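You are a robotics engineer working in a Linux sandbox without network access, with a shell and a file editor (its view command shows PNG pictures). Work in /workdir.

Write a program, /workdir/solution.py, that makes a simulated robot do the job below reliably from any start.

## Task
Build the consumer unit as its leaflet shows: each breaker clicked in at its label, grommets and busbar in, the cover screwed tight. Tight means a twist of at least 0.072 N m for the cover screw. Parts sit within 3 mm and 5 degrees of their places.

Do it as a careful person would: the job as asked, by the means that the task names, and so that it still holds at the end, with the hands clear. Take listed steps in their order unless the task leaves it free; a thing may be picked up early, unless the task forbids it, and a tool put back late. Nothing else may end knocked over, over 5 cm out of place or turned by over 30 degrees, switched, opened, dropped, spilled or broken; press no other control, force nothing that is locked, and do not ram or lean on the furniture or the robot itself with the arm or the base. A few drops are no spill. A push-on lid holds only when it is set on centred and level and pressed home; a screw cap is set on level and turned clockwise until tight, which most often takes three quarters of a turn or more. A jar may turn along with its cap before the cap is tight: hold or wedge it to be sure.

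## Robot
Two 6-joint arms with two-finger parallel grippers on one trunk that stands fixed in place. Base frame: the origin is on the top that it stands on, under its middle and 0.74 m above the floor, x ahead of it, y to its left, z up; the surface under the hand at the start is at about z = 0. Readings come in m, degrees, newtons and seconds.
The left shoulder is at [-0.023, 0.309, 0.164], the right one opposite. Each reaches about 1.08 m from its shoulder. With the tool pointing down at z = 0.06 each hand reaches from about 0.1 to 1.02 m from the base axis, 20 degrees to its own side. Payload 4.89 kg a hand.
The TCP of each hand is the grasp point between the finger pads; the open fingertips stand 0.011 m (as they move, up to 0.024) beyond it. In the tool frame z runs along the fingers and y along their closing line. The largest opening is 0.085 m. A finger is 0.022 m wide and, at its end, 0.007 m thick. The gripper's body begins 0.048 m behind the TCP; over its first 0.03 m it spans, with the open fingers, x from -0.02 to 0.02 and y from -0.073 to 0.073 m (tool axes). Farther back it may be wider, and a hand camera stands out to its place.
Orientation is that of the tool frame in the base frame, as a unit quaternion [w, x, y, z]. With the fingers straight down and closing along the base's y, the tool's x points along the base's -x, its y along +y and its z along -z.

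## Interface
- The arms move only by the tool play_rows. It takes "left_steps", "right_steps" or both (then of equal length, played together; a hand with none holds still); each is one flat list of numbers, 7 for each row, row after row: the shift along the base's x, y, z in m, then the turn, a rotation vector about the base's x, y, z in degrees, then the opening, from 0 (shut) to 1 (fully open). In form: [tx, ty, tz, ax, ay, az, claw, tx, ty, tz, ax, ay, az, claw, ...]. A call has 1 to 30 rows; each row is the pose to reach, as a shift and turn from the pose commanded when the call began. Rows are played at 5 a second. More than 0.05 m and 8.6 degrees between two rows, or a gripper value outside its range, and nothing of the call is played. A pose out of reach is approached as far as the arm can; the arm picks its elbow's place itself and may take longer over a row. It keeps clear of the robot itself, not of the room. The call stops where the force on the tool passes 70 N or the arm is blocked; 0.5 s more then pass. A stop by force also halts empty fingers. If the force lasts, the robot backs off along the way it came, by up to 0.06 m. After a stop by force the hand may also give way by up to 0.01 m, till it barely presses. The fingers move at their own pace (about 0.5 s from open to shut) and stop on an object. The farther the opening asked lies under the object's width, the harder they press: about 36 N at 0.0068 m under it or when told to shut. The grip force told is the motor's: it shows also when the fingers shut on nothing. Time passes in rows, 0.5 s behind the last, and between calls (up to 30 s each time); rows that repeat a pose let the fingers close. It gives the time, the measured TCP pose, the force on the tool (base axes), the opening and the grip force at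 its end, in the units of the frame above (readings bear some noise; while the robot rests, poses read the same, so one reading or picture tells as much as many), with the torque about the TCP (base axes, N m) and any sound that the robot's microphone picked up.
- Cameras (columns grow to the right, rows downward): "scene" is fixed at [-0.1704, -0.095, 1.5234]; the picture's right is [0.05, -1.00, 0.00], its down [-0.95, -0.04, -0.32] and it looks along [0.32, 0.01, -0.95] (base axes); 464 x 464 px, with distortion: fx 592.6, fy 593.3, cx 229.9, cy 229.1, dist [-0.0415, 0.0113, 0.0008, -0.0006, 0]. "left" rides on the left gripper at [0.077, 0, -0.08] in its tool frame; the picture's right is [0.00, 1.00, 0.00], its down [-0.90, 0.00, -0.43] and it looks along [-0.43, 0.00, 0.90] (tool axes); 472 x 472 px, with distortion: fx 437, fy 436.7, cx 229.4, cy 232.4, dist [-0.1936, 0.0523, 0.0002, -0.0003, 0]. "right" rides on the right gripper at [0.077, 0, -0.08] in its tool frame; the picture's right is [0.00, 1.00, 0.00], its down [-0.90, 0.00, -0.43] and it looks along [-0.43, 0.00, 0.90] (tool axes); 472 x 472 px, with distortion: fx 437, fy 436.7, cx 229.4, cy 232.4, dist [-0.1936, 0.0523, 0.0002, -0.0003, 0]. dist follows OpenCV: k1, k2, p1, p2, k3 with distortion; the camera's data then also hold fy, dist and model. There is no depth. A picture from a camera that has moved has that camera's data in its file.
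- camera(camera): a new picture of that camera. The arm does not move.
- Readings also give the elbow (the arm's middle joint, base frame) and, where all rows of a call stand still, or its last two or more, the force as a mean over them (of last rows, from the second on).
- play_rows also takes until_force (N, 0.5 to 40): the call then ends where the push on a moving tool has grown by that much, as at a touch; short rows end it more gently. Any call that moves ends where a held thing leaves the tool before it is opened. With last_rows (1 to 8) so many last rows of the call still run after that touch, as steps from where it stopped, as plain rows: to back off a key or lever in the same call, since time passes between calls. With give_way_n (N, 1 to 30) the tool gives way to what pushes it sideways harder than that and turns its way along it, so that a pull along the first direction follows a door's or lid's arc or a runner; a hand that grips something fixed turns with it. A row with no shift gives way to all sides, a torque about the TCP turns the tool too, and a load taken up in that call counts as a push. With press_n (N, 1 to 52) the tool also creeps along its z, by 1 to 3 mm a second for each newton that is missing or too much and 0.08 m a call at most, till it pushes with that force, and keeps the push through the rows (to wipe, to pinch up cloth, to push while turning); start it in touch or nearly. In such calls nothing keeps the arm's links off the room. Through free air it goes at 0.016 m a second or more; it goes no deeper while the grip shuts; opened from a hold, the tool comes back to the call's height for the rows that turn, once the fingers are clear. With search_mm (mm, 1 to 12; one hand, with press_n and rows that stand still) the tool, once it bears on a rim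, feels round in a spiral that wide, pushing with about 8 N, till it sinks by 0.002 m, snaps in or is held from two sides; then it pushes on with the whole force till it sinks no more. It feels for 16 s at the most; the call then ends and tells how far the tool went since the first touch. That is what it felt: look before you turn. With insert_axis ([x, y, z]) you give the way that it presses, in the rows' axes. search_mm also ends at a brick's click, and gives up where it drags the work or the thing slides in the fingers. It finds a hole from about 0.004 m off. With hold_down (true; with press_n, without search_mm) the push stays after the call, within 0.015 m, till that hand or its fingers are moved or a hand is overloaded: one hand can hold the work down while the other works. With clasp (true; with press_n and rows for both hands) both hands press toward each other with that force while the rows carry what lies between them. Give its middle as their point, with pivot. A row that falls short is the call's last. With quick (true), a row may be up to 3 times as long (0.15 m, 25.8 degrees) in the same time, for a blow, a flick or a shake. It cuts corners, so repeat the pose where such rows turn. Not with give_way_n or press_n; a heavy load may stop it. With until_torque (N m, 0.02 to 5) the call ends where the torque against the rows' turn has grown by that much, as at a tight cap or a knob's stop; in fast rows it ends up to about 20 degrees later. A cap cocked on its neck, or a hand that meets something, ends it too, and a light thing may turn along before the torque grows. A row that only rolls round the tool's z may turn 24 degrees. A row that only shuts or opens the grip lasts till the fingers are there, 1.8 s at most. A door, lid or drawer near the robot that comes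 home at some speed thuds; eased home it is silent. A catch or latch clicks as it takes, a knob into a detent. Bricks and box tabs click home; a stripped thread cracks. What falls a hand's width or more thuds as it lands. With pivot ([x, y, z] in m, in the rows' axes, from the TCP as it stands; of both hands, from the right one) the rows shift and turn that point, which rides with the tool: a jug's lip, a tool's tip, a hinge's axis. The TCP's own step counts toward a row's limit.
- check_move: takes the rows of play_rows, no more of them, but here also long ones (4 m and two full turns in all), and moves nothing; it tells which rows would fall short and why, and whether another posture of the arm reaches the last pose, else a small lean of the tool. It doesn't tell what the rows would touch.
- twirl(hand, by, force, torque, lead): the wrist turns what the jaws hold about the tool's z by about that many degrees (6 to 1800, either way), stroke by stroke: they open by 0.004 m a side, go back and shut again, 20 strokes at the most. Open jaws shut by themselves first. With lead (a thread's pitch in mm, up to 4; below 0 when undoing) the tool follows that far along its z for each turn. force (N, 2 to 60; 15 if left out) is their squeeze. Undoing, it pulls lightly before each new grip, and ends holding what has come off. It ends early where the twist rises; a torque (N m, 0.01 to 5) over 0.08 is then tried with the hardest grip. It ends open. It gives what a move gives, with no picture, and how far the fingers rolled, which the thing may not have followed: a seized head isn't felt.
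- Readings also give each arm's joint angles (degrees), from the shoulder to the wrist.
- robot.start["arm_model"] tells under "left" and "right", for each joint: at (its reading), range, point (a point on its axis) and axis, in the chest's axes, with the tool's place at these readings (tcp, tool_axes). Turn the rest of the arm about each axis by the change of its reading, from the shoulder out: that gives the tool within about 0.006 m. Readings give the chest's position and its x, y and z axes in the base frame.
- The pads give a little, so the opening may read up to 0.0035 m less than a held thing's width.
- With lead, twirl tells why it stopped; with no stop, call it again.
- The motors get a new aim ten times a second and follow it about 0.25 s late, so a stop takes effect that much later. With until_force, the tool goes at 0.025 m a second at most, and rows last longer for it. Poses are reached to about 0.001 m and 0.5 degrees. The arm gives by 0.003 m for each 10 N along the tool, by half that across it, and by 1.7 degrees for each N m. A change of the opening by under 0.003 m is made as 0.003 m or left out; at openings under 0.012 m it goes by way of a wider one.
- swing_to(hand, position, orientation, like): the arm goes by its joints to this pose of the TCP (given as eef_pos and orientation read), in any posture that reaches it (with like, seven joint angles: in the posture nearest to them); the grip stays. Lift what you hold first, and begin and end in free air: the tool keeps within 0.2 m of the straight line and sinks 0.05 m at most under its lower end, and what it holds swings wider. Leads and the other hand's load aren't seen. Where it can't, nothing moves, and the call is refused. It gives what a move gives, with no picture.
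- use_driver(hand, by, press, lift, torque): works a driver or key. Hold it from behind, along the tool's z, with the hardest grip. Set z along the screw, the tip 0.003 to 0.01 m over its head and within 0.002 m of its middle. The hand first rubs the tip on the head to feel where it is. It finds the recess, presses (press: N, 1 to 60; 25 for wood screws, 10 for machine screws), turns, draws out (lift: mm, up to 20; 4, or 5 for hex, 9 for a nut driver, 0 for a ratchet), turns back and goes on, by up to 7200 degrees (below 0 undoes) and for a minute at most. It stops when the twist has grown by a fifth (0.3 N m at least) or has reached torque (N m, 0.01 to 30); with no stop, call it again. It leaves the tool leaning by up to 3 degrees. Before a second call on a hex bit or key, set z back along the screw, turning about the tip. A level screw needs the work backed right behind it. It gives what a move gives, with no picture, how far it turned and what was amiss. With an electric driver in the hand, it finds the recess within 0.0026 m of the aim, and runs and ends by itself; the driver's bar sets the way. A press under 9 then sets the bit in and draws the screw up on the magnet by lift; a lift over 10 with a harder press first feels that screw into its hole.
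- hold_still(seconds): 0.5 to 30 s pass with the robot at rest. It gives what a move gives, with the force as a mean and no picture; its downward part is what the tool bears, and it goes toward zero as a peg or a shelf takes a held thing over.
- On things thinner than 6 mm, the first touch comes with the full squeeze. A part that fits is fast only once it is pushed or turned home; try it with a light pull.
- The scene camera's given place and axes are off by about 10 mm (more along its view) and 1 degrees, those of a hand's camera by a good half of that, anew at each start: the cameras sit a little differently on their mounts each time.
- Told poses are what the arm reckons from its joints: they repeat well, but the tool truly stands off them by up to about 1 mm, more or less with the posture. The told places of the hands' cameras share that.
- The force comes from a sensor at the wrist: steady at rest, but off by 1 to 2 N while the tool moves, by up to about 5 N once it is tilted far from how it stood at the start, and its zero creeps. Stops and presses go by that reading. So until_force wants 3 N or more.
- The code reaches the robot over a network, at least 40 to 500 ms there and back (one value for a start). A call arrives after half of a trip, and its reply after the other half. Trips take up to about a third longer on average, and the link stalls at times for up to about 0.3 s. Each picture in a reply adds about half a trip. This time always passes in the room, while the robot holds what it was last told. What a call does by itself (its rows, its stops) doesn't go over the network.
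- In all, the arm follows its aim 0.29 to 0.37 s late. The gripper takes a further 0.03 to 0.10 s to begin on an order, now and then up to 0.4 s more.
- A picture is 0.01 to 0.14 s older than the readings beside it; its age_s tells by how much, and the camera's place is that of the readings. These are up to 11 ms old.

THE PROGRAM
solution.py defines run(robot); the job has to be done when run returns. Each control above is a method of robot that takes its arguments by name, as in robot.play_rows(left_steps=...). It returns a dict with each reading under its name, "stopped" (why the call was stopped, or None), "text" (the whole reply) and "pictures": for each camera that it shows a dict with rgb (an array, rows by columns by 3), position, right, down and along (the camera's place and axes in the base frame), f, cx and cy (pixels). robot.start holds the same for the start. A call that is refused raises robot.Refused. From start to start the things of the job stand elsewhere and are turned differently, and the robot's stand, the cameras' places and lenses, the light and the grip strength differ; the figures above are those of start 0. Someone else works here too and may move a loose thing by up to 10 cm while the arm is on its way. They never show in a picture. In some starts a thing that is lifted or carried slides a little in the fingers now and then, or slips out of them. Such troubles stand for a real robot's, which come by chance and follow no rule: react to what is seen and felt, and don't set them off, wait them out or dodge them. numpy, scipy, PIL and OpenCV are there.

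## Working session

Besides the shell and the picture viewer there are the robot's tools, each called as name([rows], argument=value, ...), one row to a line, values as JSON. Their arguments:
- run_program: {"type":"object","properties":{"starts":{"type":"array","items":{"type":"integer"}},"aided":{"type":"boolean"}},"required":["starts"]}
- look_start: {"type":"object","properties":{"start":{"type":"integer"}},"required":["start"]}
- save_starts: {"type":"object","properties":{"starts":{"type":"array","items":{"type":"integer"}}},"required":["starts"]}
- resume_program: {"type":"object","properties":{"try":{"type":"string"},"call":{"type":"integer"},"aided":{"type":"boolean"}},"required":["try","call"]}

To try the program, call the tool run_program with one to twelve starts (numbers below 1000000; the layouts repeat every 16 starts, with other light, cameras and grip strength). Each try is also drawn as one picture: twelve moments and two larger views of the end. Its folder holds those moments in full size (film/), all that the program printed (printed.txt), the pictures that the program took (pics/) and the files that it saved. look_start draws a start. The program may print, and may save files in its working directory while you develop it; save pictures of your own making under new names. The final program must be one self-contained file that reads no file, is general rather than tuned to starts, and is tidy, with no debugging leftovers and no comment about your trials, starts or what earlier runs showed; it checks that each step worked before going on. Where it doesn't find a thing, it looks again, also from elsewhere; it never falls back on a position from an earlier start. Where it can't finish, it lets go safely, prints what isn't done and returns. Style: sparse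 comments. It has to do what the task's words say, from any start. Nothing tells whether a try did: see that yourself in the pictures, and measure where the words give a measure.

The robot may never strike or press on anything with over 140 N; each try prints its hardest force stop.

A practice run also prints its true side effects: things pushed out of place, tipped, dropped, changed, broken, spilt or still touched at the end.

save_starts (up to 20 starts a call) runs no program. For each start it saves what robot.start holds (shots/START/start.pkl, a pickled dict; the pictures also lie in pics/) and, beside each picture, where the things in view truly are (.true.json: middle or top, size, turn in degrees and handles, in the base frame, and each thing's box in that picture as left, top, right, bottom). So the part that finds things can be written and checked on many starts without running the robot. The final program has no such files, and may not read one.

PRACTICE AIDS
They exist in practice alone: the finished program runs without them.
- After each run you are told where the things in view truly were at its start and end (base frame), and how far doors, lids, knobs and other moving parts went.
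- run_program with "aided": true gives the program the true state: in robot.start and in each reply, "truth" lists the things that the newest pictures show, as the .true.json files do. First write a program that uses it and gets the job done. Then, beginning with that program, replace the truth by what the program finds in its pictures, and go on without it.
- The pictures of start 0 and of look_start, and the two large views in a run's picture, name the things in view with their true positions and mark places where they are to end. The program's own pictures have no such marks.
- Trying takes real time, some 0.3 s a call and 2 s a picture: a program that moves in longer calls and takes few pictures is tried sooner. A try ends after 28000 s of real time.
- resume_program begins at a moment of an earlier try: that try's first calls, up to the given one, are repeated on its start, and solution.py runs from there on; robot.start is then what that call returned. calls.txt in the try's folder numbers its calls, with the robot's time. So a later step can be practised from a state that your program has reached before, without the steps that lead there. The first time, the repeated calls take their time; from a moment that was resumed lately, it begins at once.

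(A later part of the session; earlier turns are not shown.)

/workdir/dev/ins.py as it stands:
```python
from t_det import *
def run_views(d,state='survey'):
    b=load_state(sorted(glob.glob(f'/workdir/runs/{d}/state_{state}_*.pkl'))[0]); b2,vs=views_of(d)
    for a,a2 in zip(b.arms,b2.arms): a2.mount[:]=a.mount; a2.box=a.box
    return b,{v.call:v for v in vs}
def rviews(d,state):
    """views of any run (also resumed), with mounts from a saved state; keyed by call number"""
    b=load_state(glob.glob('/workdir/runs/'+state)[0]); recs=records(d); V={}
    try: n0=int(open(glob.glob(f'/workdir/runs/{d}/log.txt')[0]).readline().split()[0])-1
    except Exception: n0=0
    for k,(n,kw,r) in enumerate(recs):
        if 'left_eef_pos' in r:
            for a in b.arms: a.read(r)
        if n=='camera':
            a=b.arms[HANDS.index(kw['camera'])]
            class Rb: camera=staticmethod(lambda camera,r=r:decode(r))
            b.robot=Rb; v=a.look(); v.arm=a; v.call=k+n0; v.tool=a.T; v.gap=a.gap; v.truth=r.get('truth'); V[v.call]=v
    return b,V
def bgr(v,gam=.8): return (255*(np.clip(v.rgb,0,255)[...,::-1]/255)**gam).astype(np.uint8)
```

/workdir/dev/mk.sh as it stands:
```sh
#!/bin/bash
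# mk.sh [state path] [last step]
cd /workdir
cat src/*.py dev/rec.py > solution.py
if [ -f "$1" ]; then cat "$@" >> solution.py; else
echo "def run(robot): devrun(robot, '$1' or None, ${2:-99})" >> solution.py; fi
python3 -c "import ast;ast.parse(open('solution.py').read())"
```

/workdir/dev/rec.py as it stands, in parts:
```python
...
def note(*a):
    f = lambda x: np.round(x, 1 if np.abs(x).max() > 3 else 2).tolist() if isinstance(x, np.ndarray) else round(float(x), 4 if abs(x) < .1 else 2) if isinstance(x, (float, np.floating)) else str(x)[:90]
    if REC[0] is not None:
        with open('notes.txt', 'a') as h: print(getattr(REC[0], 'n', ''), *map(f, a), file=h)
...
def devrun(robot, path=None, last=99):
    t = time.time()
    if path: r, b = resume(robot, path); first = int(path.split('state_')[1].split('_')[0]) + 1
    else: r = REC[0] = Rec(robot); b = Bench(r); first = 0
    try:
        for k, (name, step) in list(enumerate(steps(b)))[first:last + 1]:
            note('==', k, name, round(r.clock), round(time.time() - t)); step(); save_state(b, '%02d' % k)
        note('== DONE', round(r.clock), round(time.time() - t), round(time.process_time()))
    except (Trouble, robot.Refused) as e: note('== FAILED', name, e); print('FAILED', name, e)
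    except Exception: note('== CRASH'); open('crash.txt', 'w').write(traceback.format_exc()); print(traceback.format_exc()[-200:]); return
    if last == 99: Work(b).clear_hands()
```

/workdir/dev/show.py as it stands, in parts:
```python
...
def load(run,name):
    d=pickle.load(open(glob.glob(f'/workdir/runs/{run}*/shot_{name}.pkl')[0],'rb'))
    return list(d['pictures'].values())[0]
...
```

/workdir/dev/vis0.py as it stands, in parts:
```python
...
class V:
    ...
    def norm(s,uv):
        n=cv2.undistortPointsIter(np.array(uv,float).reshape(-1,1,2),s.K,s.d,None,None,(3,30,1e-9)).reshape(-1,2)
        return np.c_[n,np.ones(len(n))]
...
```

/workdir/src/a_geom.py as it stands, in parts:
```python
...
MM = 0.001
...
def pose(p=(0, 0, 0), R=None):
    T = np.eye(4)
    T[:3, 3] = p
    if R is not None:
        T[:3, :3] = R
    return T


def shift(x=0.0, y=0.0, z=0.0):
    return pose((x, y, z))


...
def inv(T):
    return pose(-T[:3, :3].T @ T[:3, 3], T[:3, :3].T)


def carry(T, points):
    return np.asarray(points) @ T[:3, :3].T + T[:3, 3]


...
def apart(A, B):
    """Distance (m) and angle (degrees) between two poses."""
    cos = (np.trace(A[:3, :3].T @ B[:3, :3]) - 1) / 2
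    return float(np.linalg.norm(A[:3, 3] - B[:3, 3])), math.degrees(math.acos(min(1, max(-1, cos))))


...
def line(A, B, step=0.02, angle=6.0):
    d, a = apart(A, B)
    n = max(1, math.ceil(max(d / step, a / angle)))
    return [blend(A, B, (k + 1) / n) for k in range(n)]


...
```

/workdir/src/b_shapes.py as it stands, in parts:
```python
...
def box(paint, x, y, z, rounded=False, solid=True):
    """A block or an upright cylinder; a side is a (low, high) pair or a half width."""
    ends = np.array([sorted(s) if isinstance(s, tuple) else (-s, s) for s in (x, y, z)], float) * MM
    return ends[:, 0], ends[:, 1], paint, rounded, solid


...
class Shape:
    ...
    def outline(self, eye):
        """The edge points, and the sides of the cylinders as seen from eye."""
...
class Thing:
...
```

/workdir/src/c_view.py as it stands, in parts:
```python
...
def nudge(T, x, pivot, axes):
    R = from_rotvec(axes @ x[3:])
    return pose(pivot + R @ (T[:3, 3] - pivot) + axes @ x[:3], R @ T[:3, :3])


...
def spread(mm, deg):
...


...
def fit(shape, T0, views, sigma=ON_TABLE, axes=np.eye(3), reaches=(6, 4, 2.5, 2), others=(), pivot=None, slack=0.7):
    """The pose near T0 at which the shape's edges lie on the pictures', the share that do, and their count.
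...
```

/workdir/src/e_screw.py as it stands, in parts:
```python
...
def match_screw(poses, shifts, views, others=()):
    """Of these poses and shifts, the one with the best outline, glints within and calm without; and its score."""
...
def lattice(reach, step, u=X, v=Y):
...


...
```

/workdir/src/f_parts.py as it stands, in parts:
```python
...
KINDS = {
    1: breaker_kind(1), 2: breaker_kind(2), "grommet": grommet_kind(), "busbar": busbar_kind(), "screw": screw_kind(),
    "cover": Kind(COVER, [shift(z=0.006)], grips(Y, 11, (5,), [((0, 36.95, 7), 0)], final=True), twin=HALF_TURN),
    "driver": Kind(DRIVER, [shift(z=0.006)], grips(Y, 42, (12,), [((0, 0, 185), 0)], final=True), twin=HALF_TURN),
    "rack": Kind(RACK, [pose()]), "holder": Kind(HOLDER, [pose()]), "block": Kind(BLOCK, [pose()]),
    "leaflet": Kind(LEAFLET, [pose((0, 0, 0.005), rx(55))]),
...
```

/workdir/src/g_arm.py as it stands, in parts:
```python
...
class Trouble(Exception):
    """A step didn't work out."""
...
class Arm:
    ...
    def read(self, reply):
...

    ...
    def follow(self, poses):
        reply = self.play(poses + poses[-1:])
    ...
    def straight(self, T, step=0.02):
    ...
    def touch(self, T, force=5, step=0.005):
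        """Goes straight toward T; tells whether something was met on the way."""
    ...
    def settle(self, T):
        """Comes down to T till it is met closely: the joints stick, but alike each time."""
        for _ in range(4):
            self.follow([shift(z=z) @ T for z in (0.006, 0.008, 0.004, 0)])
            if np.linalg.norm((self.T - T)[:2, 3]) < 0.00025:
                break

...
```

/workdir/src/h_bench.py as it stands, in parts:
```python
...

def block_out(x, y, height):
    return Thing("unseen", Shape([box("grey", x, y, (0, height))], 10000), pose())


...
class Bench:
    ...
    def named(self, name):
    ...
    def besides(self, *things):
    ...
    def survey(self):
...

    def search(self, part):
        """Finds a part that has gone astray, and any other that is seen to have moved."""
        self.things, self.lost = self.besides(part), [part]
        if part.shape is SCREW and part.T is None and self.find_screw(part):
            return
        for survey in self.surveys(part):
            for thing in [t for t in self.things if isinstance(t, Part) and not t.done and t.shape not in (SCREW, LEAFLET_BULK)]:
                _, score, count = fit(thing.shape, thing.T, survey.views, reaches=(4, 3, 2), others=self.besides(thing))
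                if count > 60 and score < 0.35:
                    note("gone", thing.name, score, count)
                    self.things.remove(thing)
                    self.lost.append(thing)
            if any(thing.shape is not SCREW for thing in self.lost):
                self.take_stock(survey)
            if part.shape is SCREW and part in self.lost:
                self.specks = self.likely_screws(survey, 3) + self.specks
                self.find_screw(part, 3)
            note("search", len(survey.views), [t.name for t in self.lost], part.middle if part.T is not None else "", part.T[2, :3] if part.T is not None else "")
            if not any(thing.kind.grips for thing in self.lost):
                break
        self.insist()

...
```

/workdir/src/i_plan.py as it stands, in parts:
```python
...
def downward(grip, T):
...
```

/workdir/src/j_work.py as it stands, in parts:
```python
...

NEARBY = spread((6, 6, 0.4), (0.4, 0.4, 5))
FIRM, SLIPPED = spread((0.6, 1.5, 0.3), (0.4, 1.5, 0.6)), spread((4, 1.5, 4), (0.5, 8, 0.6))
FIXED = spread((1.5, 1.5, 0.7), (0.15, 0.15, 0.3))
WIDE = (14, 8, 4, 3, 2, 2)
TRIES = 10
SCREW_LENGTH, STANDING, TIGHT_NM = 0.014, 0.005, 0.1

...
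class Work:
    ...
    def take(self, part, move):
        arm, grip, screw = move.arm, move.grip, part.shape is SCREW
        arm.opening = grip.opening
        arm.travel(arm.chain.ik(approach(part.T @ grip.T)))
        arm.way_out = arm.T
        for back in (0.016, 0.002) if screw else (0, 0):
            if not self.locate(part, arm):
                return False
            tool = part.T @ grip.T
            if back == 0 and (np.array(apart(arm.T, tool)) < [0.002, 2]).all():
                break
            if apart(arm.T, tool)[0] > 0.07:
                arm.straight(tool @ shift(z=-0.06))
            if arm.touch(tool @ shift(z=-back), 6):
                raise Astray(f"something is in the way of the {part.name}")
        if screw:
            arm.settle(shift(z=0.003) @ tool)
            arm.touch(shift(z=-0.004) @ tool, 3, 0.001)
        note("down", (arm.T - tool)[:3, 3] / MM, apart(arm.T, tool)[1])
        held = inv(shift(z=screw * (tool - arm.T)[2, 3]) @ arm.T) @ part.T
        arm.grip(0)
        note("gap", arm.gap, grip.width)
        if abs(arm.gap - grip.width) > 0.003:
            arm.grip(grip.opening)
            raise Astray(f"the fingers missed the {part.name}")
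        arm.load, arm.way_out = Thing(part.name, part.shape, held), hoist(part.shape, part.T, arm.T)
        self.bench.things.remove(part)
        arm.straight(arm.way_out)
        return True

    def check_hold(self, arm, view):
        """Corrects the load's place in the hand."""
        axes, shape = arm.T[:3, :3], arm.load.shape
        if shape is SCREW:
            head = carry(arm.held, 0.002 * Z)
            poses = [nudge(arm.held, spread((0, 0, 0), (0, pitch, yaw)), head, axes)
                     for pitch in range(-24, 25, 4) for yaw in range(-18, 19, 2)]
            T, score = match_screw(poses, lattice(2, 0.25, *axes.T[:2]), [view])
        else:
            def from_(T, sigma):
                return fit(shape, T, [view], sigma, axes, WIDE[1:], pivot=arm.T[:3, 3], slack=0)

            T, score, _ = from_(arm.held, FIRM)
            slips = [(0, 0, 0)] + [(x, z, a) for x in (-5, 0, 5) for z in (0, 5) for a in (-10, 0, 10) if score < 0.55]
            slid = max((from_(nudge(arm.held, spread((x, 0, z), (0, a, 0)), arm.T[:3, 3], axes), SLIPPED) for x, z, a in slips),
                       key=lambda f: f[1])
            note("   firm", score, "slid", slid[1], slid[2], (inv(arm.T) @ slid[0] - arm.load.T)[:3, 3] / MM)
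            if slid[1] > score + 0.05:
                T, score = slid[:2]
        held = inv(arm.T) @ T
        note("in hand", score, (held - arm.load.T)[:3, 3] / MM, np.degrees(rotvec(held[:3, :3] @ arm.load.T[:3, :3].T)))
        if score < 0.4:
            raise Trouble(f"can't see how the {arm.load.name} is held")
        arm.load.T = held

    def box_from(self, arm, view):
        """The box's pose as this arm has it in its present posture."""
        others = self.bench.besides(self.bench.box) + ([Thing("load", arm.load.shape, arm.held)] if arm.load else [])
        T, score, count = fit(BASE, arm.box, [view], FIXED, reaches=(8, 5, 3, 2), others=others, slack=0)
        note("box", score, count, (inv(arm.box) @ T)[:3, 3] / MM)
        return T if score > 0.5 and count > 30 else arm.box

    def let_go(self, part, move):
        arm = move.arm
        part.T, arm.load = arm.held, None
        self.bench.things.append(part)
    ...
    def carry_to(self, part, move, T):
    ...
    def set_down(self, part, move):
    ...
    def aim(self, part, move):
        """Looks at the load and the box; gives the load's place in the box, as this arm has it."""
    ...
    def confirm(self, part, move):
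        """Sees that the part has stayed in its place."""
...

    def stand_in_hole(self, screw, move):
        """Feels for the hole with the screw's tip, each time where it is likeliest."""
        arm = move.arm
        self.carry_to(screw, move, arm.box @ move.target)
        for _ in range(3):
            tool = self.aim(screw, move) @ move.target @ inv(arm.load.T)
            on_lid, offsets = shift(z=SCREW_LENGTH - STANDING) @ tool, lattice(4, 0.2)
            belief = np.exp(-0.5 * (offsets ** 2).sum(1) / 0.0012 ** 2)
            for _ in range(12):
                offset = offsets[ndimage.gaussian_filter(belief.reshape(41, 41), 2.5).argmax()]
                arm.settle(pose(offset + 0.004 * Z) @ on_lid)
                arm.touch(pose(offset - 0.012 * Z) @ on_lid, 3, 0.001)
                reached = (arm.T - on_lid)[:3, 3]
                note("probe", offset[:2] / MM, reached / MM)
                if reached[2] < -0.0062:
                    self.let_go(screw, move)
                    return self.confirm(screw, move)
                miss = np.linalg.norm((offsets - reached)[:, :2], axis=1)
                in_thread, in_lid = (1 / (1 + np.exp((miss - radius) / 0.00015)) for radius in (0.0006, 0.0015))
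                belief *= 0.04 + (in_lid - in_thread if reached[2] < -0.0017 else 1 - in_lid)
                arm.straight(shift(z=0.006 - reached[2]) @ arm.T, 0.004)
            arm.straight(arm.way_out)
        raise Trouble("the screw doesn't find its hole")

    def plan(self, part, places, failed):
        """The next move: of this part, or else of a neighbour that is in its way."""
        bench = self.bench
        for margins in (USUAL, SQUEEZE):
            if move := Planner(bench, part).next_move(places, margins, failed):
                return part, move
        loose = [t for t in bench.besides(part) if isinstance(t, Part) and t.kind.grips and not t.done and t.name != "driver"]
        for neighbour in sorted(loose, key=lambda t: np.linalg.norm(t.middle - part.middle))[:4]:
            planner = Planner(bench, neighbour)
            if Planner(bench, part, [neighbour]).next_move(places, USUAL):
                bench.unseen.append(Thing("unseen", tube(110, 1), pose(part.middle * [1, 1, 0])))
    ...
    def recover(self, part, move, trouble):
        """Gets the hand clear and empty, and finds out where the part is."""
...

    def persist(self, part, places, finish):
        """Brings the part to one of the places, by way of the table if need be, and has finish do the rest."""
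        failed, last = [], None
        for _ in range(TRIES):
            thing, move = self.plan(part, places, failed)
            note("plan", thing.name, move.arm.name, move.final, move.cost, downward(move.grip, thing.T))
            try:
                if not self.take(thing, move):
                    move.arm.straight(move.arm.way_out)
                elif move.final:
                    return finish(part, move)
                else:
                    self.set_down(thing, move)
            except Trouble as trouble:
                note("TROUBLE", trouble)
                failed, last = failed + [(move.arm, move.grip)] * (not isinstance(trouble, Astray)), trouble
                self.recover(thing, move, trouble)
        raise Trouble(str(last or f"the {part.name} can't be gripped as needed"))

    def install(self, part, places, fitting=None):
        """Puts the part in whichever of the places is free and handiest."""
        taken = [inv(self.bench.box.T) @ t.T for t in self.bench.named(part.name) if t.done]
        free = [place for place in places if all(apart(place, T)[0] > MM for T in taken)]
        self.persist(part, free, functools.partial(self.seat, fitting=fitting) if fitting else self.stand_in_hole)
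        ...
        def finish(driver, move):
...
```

```bash
cd /workdir; cat > /tmp/ed.py <<'EOF'
def sub(path, old, new, n=1):
    p='/workdir/'+path; s=open(p).read(); assert s.count(old)>=1,(path,old[:60]); assert n!=1 or s.count(old)==1,(path,'multiple',old[:60]); open(p,'w').write(s.replace(old,new))
def subf(path, name, new):
    """replace a method (4 indent) or function by name"""
    import re
    p='/workdir/'+path; s=open(p).read()
    m=re.search(r'^( *)def '+name+r'\(.*?(?=^\n*\1(?:def |@|class )|^\n*(?:def |class |# ---|[A-Z_, ]+ = )|\Z)',s,re.S|re.M)
    m=re.search(r'^( *)def '+name+r'\(.*\n(?:(?:\1 .*)?\n)*',s,re.M); assert m,name
    old=m.group(0).rstrip('\n')+'\n'; open(p,'w').write(s[:m.start()]+new.strip('\n')+'\n'+s[m.start()+len(old):])
EOF
cat > /tmp/e1.py <<'EOF'
exec(open('/tmp/ed.py').read())
sub('src/g_arm.py','''            self.follow([shift(z=z) @ T for z in (0.006, 0.008, 0.004, 0)])''','''            self.follow(line(self.T, shift(z=0.006) @ T, 0.01) + [shift(z=z) @ T for z in (0.008, 0.004, 0)])''')
sub('src/j_work.py','''            arm.touch(shift(z=-0.004) @ tool, 3, 0.001)
        note("down", (arm.T - tool)[:3, 3] / MM, apart(arm.T, tool)[1])
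        held = inv(shift(z=screw * (tool - arm.T)[2, 3]) @ arm.T) @ part.T
''','''            arm.touch(shift(z=-0.004) @ tool, 3, 0.001)
        note("down", (arm.T - tool)[:3, 3] / MM, apart(arm.T, tool)[1])
        held = inv(shift(z=screw * ((tool - arm.T)[2, 3] - PAD_GIVE)) @ arm.T) @ part.T
''')
sub('src/j_work.py','SCREW_LENGTH, STANDING, TIGHT_NM = 0.014, 0.005, 0.1','SCREW_LENGTH, STANDING, PAD_GIVE, TIGHT_NM = 0.014, 0.005, 0.0014, 0.1')
sub('src/j_work.py','''            head = carry(arm.held, 0.002 * Z)
            poses = [nudge(arm.held, spread((0, 0, 0), (0, pitch, yaw)), head, axes)
                     for pitch in range(-24, 25, 4) for yaw in range(-18, 19, 2)]
            T, score = match_screw(poses, lattice(2, 0.25, *axes.T[:2]), [view])
''','''            poses = [nudge(arm.held, spread((0, 0, 0), (0, 0, yaw)), arm.held[:3, 3], axes) for yaw in range(-10, 11, 2)]
            T, score = match_screw(poses, lattice(4, 0.2, *axes.T[:2]), [view])
            T = pose((T - arm.held)[:3] @ [0, 0, -SCREW_LENGTH, 1]) @ arm.held
''')
subf('src/j_work.py','box_from','''
    def box_from(self, arm, view):
        """The box's pose as this arm has it in its present posture; once the cover is on, that shows it."""
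        shown = next((t for t in self.bench.named("cover") if t.done), self.bench.box)
        place = inv(self.bench.box.T) @ shown.T
        others = self.bench.besides(shown) + ([Thing("load", arm.load.shape, arm.held)] if arm.load else [])
        T, score, count = fit(shown.shape, arm.box @ place, [view], FIXED, reaches=WIDE, others=others, slack=0)
        note("box", score, count, (inv(arm.box @ place) @ T)[:3, 3] / MM)
        return T @ inv(place) if score > 0.5 and count > 30 else arm.box
''')
subf('src/j_work.py','stand_in_hole','''
    def stand_in_hole(self, screw, move):
        """Feels for the hole with the screw's tip, each time where it is likeliest."""
        arm, offsets = move.arm, lattice(4, 0.2)

        def probe(offset):
            arm.settle(pose(offset + 0.004 * Z) @ on_lid)
            arm.touch(pose(offset - 0.011 * Z) @ on_lid, 3, 0.001)
            note("probe", offset[:2] / MM, (arm.T - on_lid)[:3, 3] / MM)
            return (arm.T - on_lid)[:3, 3]

        def back_off():
            arm.straight(shift(z=(on_lid - arm.T)[2, 3] + 0.008) @ arm.T, 0.004)

        self.carry_to(screw, move, arm.box @ move.target)
        for _ in range(2):
            for _ in range(2):
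                on_lid = shift(z=SCREW_LENGTH - STANDING) @ self.aim(screw, move) @ move.target @ inv(arm.load.T)
                arm.touch(shift(z=0.01) @ on_lid)
            on_lid[2, 3] += probe(0.005 * arm.T[:3, 1])[2]
            note("toward", arm.T[:2, 2])
            belief = np.exp(-0.5 * (offsets ** 2).sum(1) / 0.0011 ** 2)
            for _ in range(10):
                back_off()
                reached = probe(offsets[ndimage.gaussian_filter(belief.reshape(41, 41), 2.5).argmax()])
                if reached[2] < -0.0045:
                    self.let_go(screw, move)
                    return self.confirm(screw, move)
                miss = np.linalg.norm((offsets - reached)[:, :2], axis=1)
                in_thread, in_lid = (1 / (1 + np.exp((miss - radius) / 0.00015)) for radius in (0.0006, 0.0014))
                belief *= 0.04 + (in_lid - in_thread if reached[2] < -0.0012 else 1 - in_lid)
            back_off()
        raise Trouble("the screw doesn't find its hole")
''')
subf('src/j_work.py','persist','''
    def persist(self, part, places, finish):
        """Brings the part to one of the places, by way of the table if need be, and has finish do the rest."""
        failed, last = [], f"the {part.name} can't be gripped as needed"
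        for _ in range(TRIES):
            thing, move = self.plan(part, places, failed)
            note("plan", thing.name, move.arm.name, move.final, move.cost, downward(move.grip, thing.T))
            failed.append((move.arm, move.grip))
            try:
                if not self.take(thing, move):
                    failed.pop()
                    move.arm.straight(move.arm.way_out)
                    continue
                failed.clear()
                if move.final:
                    return finish(part, move)
                self.set_down(thing, move)
            except Trouble as trouble:
                note("TROUBLE", trouble)
                failed, last = [] if isinstance(trouble, Astray) else failed, str(trouble)
                self.recover(thing, move, trouble)
        raise Trouble(last)
''')
sub('src/h_bench.py','''                _, score, count = fit(thing.shape, thing.T, survey.views, reaches=(4, 3, 2), others=self.besides(thing))
                if count > 60 and score < 0.35:
                    note("gone", thing.name, score, count)
''','''                if self.has_left(thing, survey.views):
''')
sub('src/h_bench.py','''    def search(self, part):''','''    def has_left(self, thing, views):
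        """Whether the pictures that show its place all fail to show the thing."""
        scores = []
        for view in views:
            _, score, count = fit(thing.shape, thing.T, [view], NEARBY, reaches=WIDE[1:], others=self.besides(thing))
            scores += [score] * int(count > 0.15 * len(thing.shape.outline(Z)[0]))
            if max(scores, default=0) > 0.48:
                return False
        note("gone?", thing.name, np.array(scores + [0]))
        return len(scores) > 1

    def search(self, part):''')
sub('src/j_work.py','''NEARBY = spread((6, 6, 0.4), (0.4, 0.4, 5))
''','')
sub('src/j_work.py','''WIDE = (14, 8, 4, 3, 2, 2)
''','')
sub('src/h_bench.py','''def block_out(''','''NEARBY, WIDE = spread((6, 6, 0.4), (0.4, 0.4, 5)), (14, 8, 4, 3, 2, 2)


def block_out(''')
sub('src/j_work.py','''FIXED = spread((1.5, 1.5, 0.7), (0.15, 0.15, 0.3))''','''FIXED = spread((2, 2, 0.8), (0.25, 0.25, 0.4))''')
sub('dev/rec.py',"round(time.process_time()))","round(time.process_time()), __import__('resource').getrusage(0).ru_maxrss // 1000)")
EOF
python3 /tmp/e1.py; cd dev; cat > t_v7.py <<'EOF'
from ins import *
for k,v in KINDS.items(): print(k,len(v.plain.outline(Z)[0]))
b,V=rviews('022_start1','022_start1/state_05*')
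for lo,hi in ((245,251),(160,171)):
  vs=[V[c] for c in V if lo<=c<=hi]
  for t in b.things:
    if isinstance(t,Part) and not t.done: 
        print(t.name,b.has_left(t,vs),[(round(f[1],2),round(f[2])) for f in (fit(t.shape,t.T,[v],NEARBY,reaches=WIDE[1:],others=b.besides(t)) for v in vs) if f[2]])
EOF
python3 t_v7.py | sed 's/np.float64//g'
```

```text
1 284
2 356
grommet 330
busbar 428
screw 130
cover 770
driver 612
rack 342
holder 144
block 206
leaflet 296
cover False []
rack False []
holder False []
leaflet False []
block False [((0.89), 9), ((0.88), 30)]
driver False []
fan breaker False [((0.74), 153), ((0.74), 172), ((0.76), 181)]
lighting breaker False [((0.79), 166), ((0.78), 136), ((0.8), 206)]
blanking piece False [((0.77), 162), ((0.73), 170), ((0.78), 176)]
oven breaker False [((0.75), 222), ((0.77), 207), ((0.79), 192)]
busbar False [((0.4), 6), ((0.53), 18)]
hob breaker False [((0.42), 178), ((0.75), 104), ((0.75), 119)]
socket breaker False [((0.78), 93), ((0.84), 45), ((0.75), 151)]
cover False []
rack False [((0.23), 6), ((0.66), 33), ((0.81), 124), ((0.9), 34), ((0.77), 44)]
holder False []
leaflet False []
block False []
driver False []
fan breaker False [((0.71), 114), ((0.79), 221), ((0.8), 141), ((0.8), 193), ((0.75), 205), ((0.78), 95)]
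lighting breaker False [((0.82), 99), ((0.78), 65), ((0.86), 16)]
blanking piece False [((0.76), 47), ((0.86), 19), ((0.74), 69), ((0.82), 141), ((0.77), 110), ((0.73), 163)]
oven breaker False [((0.73), 154), ((0.78), 172), ((0.77), 202), ((0.78), 198), ((0.72), 182), ((0.78), 126)]
busbar False [((0.6), 77), ((0.75), 121), ((0.71), 117), ((0.67), 132), ((0.63), 137), ((0.58), 80)]
hob breaker False [((0.79), 74), ((0.8), 20), ((0.84), 161), ((0.82), 181), ((0.81), 55)]
socket breaker False [((0.74), 151), ((0.83), 1), ((0.79), 45)]
```

```bash
cd /workdir; cat > /tmp/e1.py <<'EOF'
exec(open('/tmp/ed.py').read())
sub('src/h_bench.py','''            scores += [score] * int(count > 0.15 * len(thing.shape.outline(Z)[0]))
''','''            scores += [score] if count > 50 else []
''')
EOF
python3 /tmp/e1.py; dev/mk.sh; cat > dev/sum.sh <<'EOF'
#!/bin/bash
# sum.sh NNN : troubles and ends of a batch
for d in /workdir/runs/$1_start*; do echo "--- ${d##*/}: $(tail -1 $d/notes.txt | cut -c1-120)"; grep -E "TROUBLE|again|search|gone|fast| on |CRASH|FAILED" $d/notes.txt | cut -c1-120 | head -${2:-14}; done
EOF
chmod +x dev/sum.sh; (sleep 400; free -m; ps aux --sort=-rss | head -12 | cut -c1-150) > /tmp/mem.txt 2>&1 &
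```

```text
(no output)
```

run_program(starts=[2,3,4,5,6,7,9,10], aided=true)

```text
start 2: the program ran to its end; ended at 1059 s after 507 calls; force stops 0; side effects: none; picture: runs/023_start2/film.png
truly, at the start (base frame, m): comb busbar middle [0.132, 0.036, 0.014], turned 50.0 degrees; cable grommet middle [0.149, 0.242, 0.015], turned -23.0 degrees; cable grommet middle [0.21, 0.16, 0.023], turned -90.0 degrees; cable grommet middle [0.21, 0.1, 0.023], turned -90.0 degrees; consumer unit cover middle [0.361, 0.274, 0.013], turned -97.0 degrees; main switch middle [0.02, -0.166, 0.018], turned 127.0 degrees; earth leakage breaker middle [0.189, -0.136, 0.018], turned 76.0 degrees; oven breaker middle [0.223, -0.306, 0.041], turned -87.0 degrees; hob breaker middle [0.383, -0.212, 0.041], turned -89.0 degrees; socket breaker middle [0.376, -0.358, 0.041], turned -86.0 degrees; fan breaker middle [0.261, -0.24, 0.041], turned -82.0 degrees; lighting breaker middle [0.381, -0.29, 0.041], turned -66.0 degrees; blanking piece middle [0.146, -0.256, 0.036], turned -80.0 degrees; electric cross screwdriver middle [0.504, -0.285, 0.159], turned -108.0 degrees; consumer unit leaflet middle [0.579, 0.022, 0.133], turned -90.0 degrees; way bar (green end pushed in: it drives in; red: o middle [0.5, -0.283, 0.108], slid to 0.005 (shut -0.005, open 0.005)
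truly, at the end (base frame, m): comb busbar middle [0.132, 0.036, 0.014], turned 50.0 degrees; cable grommet middle [0.429, -0.074, 0.067], turned -90.0 degrees; cable grommet middle [0.429, -0.014, 0.067], turned -90.0 degrees; cable grommet middle [0.429, 0.046, 0.067], turned -90.0 degrees; consumer unit cover middle [0.361, 0.274, 0.013], turned -97.0 degrees; main switch middle [0.355, 0.057, 0.058], turned -90.0 degrees; earth leakage breaker middle [0.355, 0.021, 0.058], turned -90.0 degrees; oven breaker middle [0.355, -0.006, 0.058], turned -90.0 degrees; hob breaker middle [0.343, -0.179, 0.016], turned -79.0 degrees; socket breaker middle [0.376, -0.358, 0.041], turned -86.0 degrees; fan breaker middle [0.261, -0.24, 0.041], turned -82.0 degrees; lighting breaker middle [0.381, -0.29, 0.041], turned -66.0 degrees; blanking piece middle [0.146, -0.256, 0.036], turned -80.0 degrees; cover screw middle [0.152, 0.346, 0.004], turned -137.0 degrees; cover screw middle [0.158, 0.182, 0.003], turned -68.0 degrees
truly, parts that move: way bar (green end pushed in: it drives in; red: o slides from -5 (shut) to 5 (open) mm: 5 at the start, 5 to 5 on the way, 5 at the end; electric cross screwdriver shaft turns from 0 (shut) to 360 (open) degrees: 0 at the start, 0 to 0 on the way, 0 at the end
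FAILED hob breaker the hob breaker has moved

start 3: the program ran to its end; ended at 530 s after 220 calls; force stops 0; side effects: none; picture: runs/023_start3/film.png
truly, at the start (base frame, m): comb busbar middle [0.106, 0.051, 0.014], turned 134.0 degrees; cable grommet middle [0.262, 0.238, 0.015], turned 82.0 degrees; cable grommet middle [0.102, 0.137, 0.015], turned -57.0 degrees; cable grommet middle [0.246, 0.083, 0.015], turned 167.0 degrees; consumer unit cover middle [0.362, 0.369, 0.013], turned -89.0 degrees; main switch middle [0.228, -0.435, 0.018], turned -102.0 degrees; earth leakage breaker middle [0.135, -0.06, 0.018], turned 73.0 degrees; oven breaker middle [0.2, -0.149, 0.041], turned -107.0 degrees; hob breaker middle [0.369, -0.144, 0.041], turned -95.0 degrees; socket breaker middle [0.413, -0.27, 0.041], turned -114.0 degrees; fan breaker middle [0.229, -0.235, 0.041], turned -69.0 degrees; lighting breaker middle [0.332, -0.192, 0.041], turned -98.0 degrees; blanking piece middle [0.348, -0.353, 0.036], turned -69.0 degrees; electric cross screwdriver middle [0.532, -0.26, 0.159], turned -65.0 degrees; way bar (green end pushed in: it drives in; red: o middle [0.528, -0.262, 0.108], slid to 0.005 (shut -0.005, open 0.005); consumer unit leaflet middle [0.593, 0.1, 0.133], turned -95.0 degrees
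truly, at the end (base frame, m): comb busbar middle [0.106, 0.051, 0.014], turned 134.0 degrees; cable grommet middle [0.429, 0.095, 0.067], turned 90.0 degrees; cable grommet middle [0.429, 0.035, 0.067], turned -90.0 degrees; cable grommet middle [0.429, -0.025, 0.067], turned 90.0 degrees; consumer unit cover middle [0.362, 0.369, 0.013], turned -89.0 degrees; main switch middle [0.256, -0.351, 0.018], turned -100.0 degrees; earth leakage breaker middle [0.135, -0.06, 0.018], turned 73.0 degrees; oven breaker middle [0.2, -0.149, 0.041], turned -107.0 degrees; hob breaker middle [0.369, -0.144, 0.041], turned -95.0 degrees; socket breaker middle [0.413, -0.27, 0.041], turned -114.0 degrees; fan breaker middle [0.229, -0.235, 0.041], turned -69.0 degrees; lighting breaker middle [0.332, -0.192, 0.041], turned -98.0 degrees; blanking piece middle [0.348, -0.353, 0.036], turned -69.0 degrees; cover screw middle [0.081, 0.198, 0.003], turned -128.0 degrees
truly, parts that move: way bar (green end pushed in: it drives in; red: o slides from -5 (shut) to 5 (open) mm: 5 at the start, 5 to 5 on the way, 5 at the end; electric cross screwdriver shaft turns from 0 (shut) to 360 (open) degrees: 0 at the start, 0 to 0 on the way, 0 at the end
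FAILED main switch something is in the way of the main switch

start 4: the program ran to its end; ended at 1296 s after 511 calls; force stops 0; side effects: none; picture: runs/023_start4/film.png
truly, at the start (base frame, m): comb busbar middle [0.161, -0.038, 0.014], turned -83.0 degrees; cable grommet middle [0.145, 0.254, 0.015], turned 129.0 degrees; cable grommet middle [0.098, 0.013, 0.015], turned -172.0 degrees; consumer unit cover middle [0.35, 0.3, 0.013], turned -106.0 degrees; main switch middle [0.347, -0.442, 0.018], turned -132.0 degrees; earth leakage breaker middle [0.092, -0.128, 0.018], turned 18.0 degrees; hob breaker middle [0.44, -0.195, 0.041], turned -103.0 degrees; socket breaker middle [0.366, -0.362, 0.041], turned -111.0 degrees; fan breaker middle [0.219, -0.307, 0.041], turned -93.0 degrees; lighting breaker middle [0.336, -0.225, 0.041], turned -94.0 degrees; blanking piece middle [0.227, -0.392, 0.036], turned -123.0 degrees; electric cross screwdriver middle [0.502, -0.294, 0.159], turned -80.0 degrees; consumer unit leaflet middle [0.614, 0.016, 0.133], turned -92.0 degrees; way bar (green end pushed in: it drives in; red: o middle [0.498, -0.294, 0.108], slid to 0.005 (shut -0.005, open 0.005); electric cross screwdriver shaft middle [0.503, -0.293, 0.055], turned to 0.0 degrees (shut 0.0, open 360.0); tool block middle [0.503, -0.293, 0.035], turned -80.0 degrees
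truly, at the end (base frame, m): cable grommet middle [0.429, -0.015, 0.067], turned 89.0 degrees; cable grommet middle [0.429, 0.045, 0.067], turned -90.0 degrees; consumer unit cover middle [0.355, -0.015, 0.09], turned -90.0 degrees; main switch middle [0.355, 0.057, 0.058], turned -90.0 degrees; earth leakage breaker middle [0.355, 0.021, 0.058], turned -90.0 degrees; oven breaker middle [0.355, -0.006, 0.058], turned -90.0 degrees; hob breaker middle [0.355, -0.024, 0.058], turned -90.0 degrees; socket breaker middle [0.355, -0.042, 0.058], turned -90.0 degrees; fan breaker middle [0.355, -0.06, 0.058], turned -90.0 degrees; lighting breaker middle [0.355, -0.078, 0.058], turned -90.0 degrees; blanking piece middle [0.355, -0.096, 0.053], turned 90.0 degrees; cover screw middle [0.355, 0.089, 0.081], turned 46.0 degrees; cover screw middle [0.355, -0.119, 0.081], turned 153.0 degrees
truly, parts that move: way bar (green end pushed in: it drives in; red: o slides from -5 (shut) to 5 (open) mm: 5 at the start, 5 to 5 on the way, 5 at the end; electric cross screwdriver shaft turns from 0 (shut) to 360 (open) degrees: 0 at the start, 0 to 0 on the way, 0 at the end

start 5: the program ran to its end; ended at 852 s after 399 calls; force stops 0; side effects: none; picture: runs/023_start5/film.png
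truly, at the start (base frame, m): comb busbar middle [0.128, -0.077, 0.014], turned 109.0 degrees; cable grommet middle [0.129, 0.079, 0.015], turned 105.0 degrees; cable grommet middle [0.261, 0.14, 0.015], turned 22.0 degrees; cable grommet middle [0.178, 0.1, 0.015], turned -120.0 degrees; consumer unit cover middle [0.346, 0.303, 0.013], turned 106.0 degrees; main switch middle [0.446, -0.407, 0.018], turned 55.0 degrees; earth leakage breaker middle [0.159, -0.204, 0.018], turned -20.0 degrees; oven breaker middle [0.321, -0.326, 0.041], turned -88.0 degrees; hob breaker middle [0.285, -0.198, 0.041], turned -77.0 degrees; socket breaker middle [0.286, -0.407, 0.041], turned -103.0 degrees; fan breaker middle [0.256, -0.252, 0.041], turned -80.0 degrees; lighting breaker middle [0.415, -0.193, 0.041], turned -108.0 degrees; blanking piece middle [0.19, -0.322, 0.036], turned -114.0 degrees; consumer unit leaflet middle [0.57, 0.082, 0.133], turned -88.0 degrees; electric cross screwdriver middle [0.522, -0.266, 0.159], turned -94.0 degrees; way bar (green end pushed in: it drives in; red: o middle [0.518, -0.266, 0.108], slid to 0.005 (shut -0.005, open 0.005)
truly, at the end (base frame, m): cable grommet middle [0.429, 0.045, 0.067], turned 90.0 degrees; cable grommet middle [0.429, -0.075, 0.067], turned 90.0 degrees; cable grommet middle [0.429, -0.014, 0.067], turned -90.0 degrees; consumer unit cover middle [0.355, -0.014, 0.09], turned -90.0 degrees; main switch middle [0.355, 0.057, 0.058], turned -90.0 degrees; earth leakage breaker middle [0.355, 0.021, 0.058], turned -90.0 degrees; oven breaker middle [0.355, -0.006, 0.058], turned -90.0 degrees; hob breaker middle [0.355, -0.024, 0.058], turned -90.0 degrees; socket breaker middle [0.355, -0.042, 0.058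], turned -90.0 degrees; fan breaker middle [0.355, -0.06, 0.058], turned -90.0 degrees; lighting breaker middle [0.355, -0.078, 0.058], turned -90.0 degrees; blanking piece middle [0.355, -0.096, 0.053], turned 90.0 degrees
truly, parts that move: way bar (green end pushed in: it drives in; red: o slides from -5 (shut) to 5 (open) mm: 5 at the start, 5 to 5 on the way, 5 at the end; electric cross screwdriver shaft turns from 0 (shut) to 360 (open) degrees: 0 at the start, 0 to 0 on the way, 0 at the end
FAILED screw 1 the left hand fell short

start 6: the program ran to its end; ended at 603 s after 243 calls; force stops 0; side effects: none; picture: runs/023_start6/film.png
truly, at the start (base frame, m): comb busbar middle [0.12, -0.012, 0.014], turned 89.0 degrees; cable grommet middle [0.327, 0.149, 0.015], turned 155.0 degrees; cable grommet middle [0.174, 0.061, 0.015], turned -52.0 degrees; consumer unit cover middle [0.36, 0.301, 0.013], turned 86.0 degrees; main switch middle [0.508, -0.409, 0.018], turned -46.0 degrees; earth leakage breaker middle [0.117, -0.177, 0.018], turned 95.0 degrees; oven breaker middle [0.377, -0.308, 0.041], turned -97.0 degrees; hob breaker middle [0.366, -0.209, 0.041], turned -107.0 degrees; socket breaker middle [0.379, -0.36, 0.041], turned -96.0 degrees; fan breaker middle [0.175, -0.275, 0.041], turned -84.0 degrees; lighting breaker middle [0.259, -0.211, 0.041], turned -85.0 degrees; blanking piece middle [0.255, -0.369, 0.036], turned -103.0 degrees; cover screw middle [0.164, 0.397, 0.003], turned 156.0 degrees; electric cross screwdriver middle [0.531, -0.278, 0.159], turned -89.0 degrees; way bar (green end pushed in: it drives in; red: o middle [0.526, -0.278, 0.108], slid to 0.005 (shut -0.005, open 0.005);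 electric cross screwdriver shaft middle [0.532, -0.278, 0.055], turned to 0.0 degrees (shut 0.0, open 360.0)
truly, at the end (base frame, m): comb busbar middle [0.12, -0.012, 0.014], turned 89.0 degrees; cable grommet middle [0.429, -0.075, 0.067], turned 90.0 degrees; cable grommet middle [0.429, -0.015, 0.067], turned 90.0 degrees; cable grommet middle [0.429, 0.046, 0.067], turned -90.0 degrees; consumer unit cover middle [0.36, 0.301, 0.013], turned 86.0 degrees; earth leakage breaker middle [0.117, -0.177, 0.018], turned 95.0 degrees; fan breaker middle [0.175, -0.275, 0.041], turned -84.0 degrees; lighting breaker middle [0.259, -0.211, 0.041], turned -85.0 degrees; cover screw middle [0.164, 0.397, 0.003], turned 156.0 degrees; cover screw middle [0.087, 0.272, 0.003], turned -74.0 degrees
truly, parts that move: way bar (green end pushed in: it drives in; red: o slides from -5 (shut) to 5 (open) mm: 5 at the start, 5 to 5 on the way, 5 at the end; electric cross screwdriver shaft turns from 0 (shut) to 360 (open) degrees: 0 at the start, 0 to 0 on the way, 0 at the end
FAILED main switch the main switch has moved

start 7: the program ran to its end; ended at 626 s after 243 calls; force stops 0; side effects: none; picture: runs/023_start7/film.png
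truly, at the start (base frame, m): comb busbar middle [0.136, 0.058, 0.014], turned 91.0 degrees; cable grommet middle [0.105, 0.226, 0.015], turned -38.0 degrees; cable grommet middle [0.097, 0.134, 0.015], turned -11.0 degrees; cable grommet middle [0.174, 0.071, 0.015], turned 156.0 degrees; consumer unit cover middle [0.37, 0.322, 0.013], turned 15.0 degrees; main switch middle [0.443, -0.439, 0.018], turned 93.0 degrees; earth leakage breaker middle [0.192, -0.18, 0.018], turned -128.0 degrees; oven breaker middle [0.281, -0.316, 0.041], turned -68.0 degrees; hob breaker middle [0.351, -0.183, 0.041], turned -98.0 degrees; socket breaker middle [0.337, -0.416, 0.041], turned -97.0 degrees; fan breaker middle [0.176, -0.282, 0.041], turned -100.0 degrees; lighting breaker middle [0.348, -0.244, 0.041], turned -94.0 degrees; blanking piece middle [0.306, -0.369, 0.036], turned -91.0 degrees; cover screw middle [0.203, 0.388, 0.004], turned 22.0 degrees; electric cross screwdriver middle [0.482, -0.281, 0.159], turned -107.0 degrees; way bar (green end pushed in: it drives in; red: o middle [0.478, -0.28, 0.108], slid to 0.005 (shut -0.005, open 0.005)
truly, at the end (base frame, m): comb busbar middle [0.136, 0.058, 0.014], turned 91.0 degrees; cable grommet middle [0.429, -0.075, 0.067], turned -90.0 degrees; cable grommet middle [0.429, 0.045, 0.067], turned -89.0 degrees; cable grommet middle [0.429, -0.015, 0.067], turned 91.0 degrees; consumer unit cover middle [0.37, 0.322, 0.013], turned 15.0 degrees; main switch middle [0.481, -0.472, 0.018], turned -26.0 degrees; earth leakage breaker middle [0.192, -0.18, 0.018], turned -128.0 degrees; oven breaker middle [0.281, -0.316, 0.041], turned -68.0 degrees; hob breaker middle [0.351, -0.183, 0.041], turned -98.0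 degrees; socket breaker middle [0.337, -0.416, 0.041], turned -97.0 degrees; fan breaker middle [0.176, -0.282, 0.041], turned -100.0 degrees; lighting breaker middle [0.348, -0.244, 0.041], turned -94.0 degrees; blanking piece middle [0.306, -0.369, 0.036], turned -91.0 degrees; cover screw middle [0.203, 0.388, 0.004], turned 22.0 degrees
truly, parts that move: way bar (green end pushed in: it drives in; red: o slides from -5 (shut) to 5 (open) mm: 5 at the start, 5 to 5 on the way, 5 at the end
FAILED main switch there is no free way for the right arm

start 9: the program ran to its end; ended at 1396 s after 577 calls; force stops 0; side effects: none; picture: runs/023_start9/film.png
truly, at the start (base frame, m): comb busbar middle [0.182, -0.067, 0.005], turned 8.0 degrees; cable grommet middle [0.175, 0.071, 0.015], turned -124.0 degrees; consumer unit cover middle [0.378, 0.325, 0.013], turned -85.0 degrees; main switch middle [0.295, -0.41, 0.018], turned 44.0 degrees; earth leakage breaker middle [0.158, -0.141, 0.018], turned -133.0 degrees; oven breaker middle [0.144, -0.228, 0.041], turned -75.0 degrees; hob breaker middle [0.299, -0.155, 0.041], turned -84.0 degrees; socket breaker middle [0.348, -0.307, 0.041], turned -100.0 degrees; fan breaker middle [0.267, -0.227, 0.041], turned -111.0 degrees; lighting breaker middle [0.387, -0.253, 0.041], turned -68.0 degrees; blanking piece middle [0.189, -0.3, 0.036], turned -96.0 degrees; cover screw middle [0.259, 0.364, 0.004], turned 175.0 degrees; cover screw middle [0.142, 0.307, 0.003], turned -107.0 degrees; electric cross screwdriver middle [0.508, -0.23, 0.159], turned -71.0 degrees; consumer unit leaflet middle [0.602, 0.105, 0.133], turned -88.0 degrees; way bar (green end pushed in: it drives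 in; red: o middle [0.503, -0.231, 0.108], slid to 0.005 (shut -0.005, open 0.005)
truly, at the end (base frame, m): cable grommet middle [0.429, -0.025, 0.067], turned -90.0 degrees; cable grommet middle [0.429, 0.035, 0.067], turned -90.0 degrees; cable grommet middle [0.429, 0.095, 0.067], turned -90.0 degrees; consumer unit cover middle [0.355, 0.035, 0.09], turned -90.0 degrees; main switch middle [0.355, 0.107, 0.058], turned -89.0 degrees; earth leakage breaker middle [0.355, 0.071, 0.058], turned -90.0 degrees; oven breaker middle [0.355, 0.044, 0.058], turned -90.0 degrees; hob breaker middle [0.355, 0.026, 0.058], turned -90.0 degrees; socket breaker middle [0.355, 0.008, 0.058], turned -90.0 degrees; fan breaker middle [0.355, -0.01, 0.058], turned -90.0 degrees; lighting breaker middle [0.355, -0.028, 0.058], turned -90.0 degrees; blanking piece middle [0.355, -0.046, 0.053], turned -90.0 degrees; cover screw middle [0.355, -0.069, 0.081], turned 178.0 degrees; cover screw middle [0.355, 0.139, 0.081], turned -34.0 degrees
truly, parts that move: way bar (green end pushed in: it drives in; red: o slides from -5 (shut) to 5 (open) mm: 5 at the start, 5 to 5 on the way, 5 at the end; electric cross screwdriver shaft turns from 0 (shut) to 360 (open) degrees: 0 at the start, 0 to 0 on the way, 0 at the end

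start 10: the program ran to its end; ended at 1262 s after 578 calls; force stops 0; side effects: none; picture: runs/023_start10/film.png
truly, at the start (base frame, m): comb busbar middle [0.16, -0.05, 0.014], turned 83.0 degrees; cable grommet middle [0.12, 0.23, 0.015], turned 90.0 degrees; cable grommet middle [0.11, 0.147, 0.015], turned 113.0 degrees; cable grommet middle [0.247, 0.092, 0.015], turned -47.0 degrees; consumer unit cover middle [0.341, 0.286, 0.013], turned -90.0 degrees; main switch middle [0.09, -0.161, 0.018], turned -116.0 degrees; earth leakage breaker middle [0.252, -0.164, 0.041], turned -163.0 degrees; hob breaker middle [0.387, -0.206, 0.041], turned -110.0 degrees; socket breaker middle [0.396, -0.415, 0.041], turned -59.0 degrees; fan breaker middle [0.342, -0.299, 0.041], turned -92.0 degrees; lighting breaker middle [0.266, -0.253, 0.041], turned -101.0 degrees; blanking piece middle [0.266, -0.397, 0.036], turned -78.0 degrees; electric cross screwdriver middle [0.482, -0.29, 0.159], turned -84.0 degrees; way bar (green end pushed in: it drives in; red: o middle [0.478, -0.291, 0.108], slid to 0.005 (shut -0.005, open 0.005); consumer unit leaflet middle [0.561, 0.027, 0.133], turned -89.0 degrees; electric cross screwdriver shaft middle [0.483, -0.29, 0.055], turned to 0.0 degrees (shut 0.0, open 360.0)
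truly, at the end (base frame, m): consumer unit cover middle [0.355, -0.015, 0.09], turned -90.0 degrees; main switch middle [0.355, 0.057, 0.058], turned -90.0 degrees; earth leakage breaker middle [0.355, 0.021, 0.058], turned -90.0 degrees; oven breaker middle [0.355, -0.006, 0.058], turned -90.0 degrees; hob breaker middle [0.355, -0.024, 0.058], turned -90.0 degrees; socket breaker middle [0.355, -0.042, 0.058], turned -90.0 degrees; fan breaker middle [0.355, -0.06, 0.058], turned -90.0 degrees; lighting breaker middle [0.355, -0.078, 0.058], turned -90.0 degrees; blanking piece middle [0.355, -0.096, 0.053], turned 90.0 degrees; cover screw middle [0.054, 0.337, 0.003], turned 99.0 degrees
truly, parts that move: way bar (green end pushed in: it drives in; red: o slides from -5 (shut) to 5 (open) mm: 5 at the start, 5 to 5 on the way, 5 at the end; electric cross screwdriver shaft turns from 0 (shut) to 360 (open) degrees: 0 at the start, 0 to 0 on the way, 0 at the end
FAILED screw 2 can't find the screw
```

```bash
cd /workdir; cat /tmp/mem.txt | head -8; dev/sum.sh 023 12
```

```text
               total        used        free      shared  buff/cache   available
Mem:            3984        2378        1289          13         543        1606
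Swap:              0           0           0
USER       PID %CPU %MEM    VSZ   RSS TTY      STAT START   TIME COMMAND
--- 023_start10: 577 == FAILED screw 2 can't find the screw
358 TROUBLE the fingers missed the screw
366 gone? block [0]
366 gone? driver [0]
370 search 3 [] [0.06, 0.32, 0.0] [-0.98, 0.0, 0.18]
384 TROUBLE the fingers missed the screw
391 gone? rack [0]
391 gone? block [0]
391 gone? driver [0]
397 search 3 [] [0.16, 0.33, 0.0] [-0.98, 0.0, 0.18]
471 TROUBLE the screw has moved
478 gone? block [0]
478 gone? driver [0]
--- 023_start2: 506 == FAILED hob breaker the hob breaker has moved
144 TROUBLE the earth leakage breaker slipped from the fingers
150 gone? cover [0]
150 gone? holder [0]
150 gone? block [0]
150 gone? driver [0]
150 gone? lighting breaker [0]
150 gone? socket breaker [0]
150 search 3 [] [0.19, -0.14, 0.02] [1.0, -0.0, -0.01]
210 TROUBLE the hob breaker slipped from the fingers
217 gone? cover [0]
217 gone? rack [0]
217 gone? holder [0]
--- 023_start3: 219 == FAILED main switch something is in the way of the main switch
67 search [-0.01, -1.01, -1.13] [0.0, 0.6, 0.7]
85 search [-0.14, -0.86, -0.78] [0.0, 0.3, 1.0]
112 TROUBLE the main switch has moved
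120 gone? cover [0]
120 gone? rack [0]
120 gone? holder [0]
120 gone? block [0]
120 gone? driver [0]
120 gone? oven breaker [0]
120 gone? fan breaker [0]
120 gone? hob breaker [0]
120 gone? socket breaker [0]
--- 023_start4: 509 == DONE 1288 925 131 370
112 TROUBLE there is no free way for the right arm
112 TROUBLE there is no free way for the right arm
120 TROUBLE the main switch slipped from the fingers
127 gone? cover [0]
127 gone? rack [0]
127 gone? holder [0]
127 gone? block [0]
127 gone? driver [0]
127 gone? hob breaker [0]
127 gone? oven breaker [0]
127 gone? lighting breaker [0]
127 gone? earth leakage breaker [0]
--- 023_start5: 397 == FAILED screw 1 the left hand fell short
269 TROUBLE the socket breaker won't go in
345 search [-0.2, 1.8, 60.5] [0.2, 0.0, 1.1]
357 TROUBLE the left hand fell short
358 TROUBLE the left hand fell short
359 TROUBLE the left hand fell short
360 TROUBLE the left hand fell short
397 == FAILED screw 1 the left hand fell short
--- 023_start6: 241 == FAILED main switch the main switch has moved
113 search [-0.96, 0.89, 0.74] [1.2, -0.2, 1.1]
126 TROUBLE the main switch has moved
133 gone? cover [0]
133 gone? rack [0]
133 gone? holder [0]
133 gone? lighting breaker [0]
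133 gone? hob breaker [0]
133 gone? fan breaker [0]
133 gone? earth leakage breaker [0]
133 gone? busbar [0]
133 search 3 [] [0.51, -0.41, 0.02] [1.0, 0.0, -0.01]
138 TROUBLE the main switch has moved
--- 023_start7: 242 == FAILED main switch there is no free way for the right arm
66 search [-0.35, -1.11, 0.15] [0.2, 0.7, 0.4]
102 search [-0.27, -1.41, -0.99] [-0.3, -0.6, 0.5]
128 TROUBLE stopped in row 7 (right hand): the held thing left the tool; the commanded pose is now the
129 again the main switch slipped from the fingers
136 gone? cover [0]
136 gone? rack [0]
136 gone? holder [0]
136 gone? block [0]
136 gone? driver [0]
136 gone? fan breaker [0]
136 gone? hob breaker [0]
136 gone? oven breaker [0]
--- 023_start9: 575 == DONE 1389 969 120 382
146 TROUBLE the earth leakage breaker has moved
153 gone? cover [0]
153 gone? holder [0]
153 gone? block [0]
153 gone? driver [0]
153 gone? lighting breaker [0]
153 gone? socket breaker [0]
153 search 3 [] [0.16, -0.14, 0.02] [1.0, 0.0, -0.0]
157 TROUBLE something is in the way of the earth leakage breaker
164 gone? cover [0]
164 gone? holder [0]
164 gone? block [0]
```

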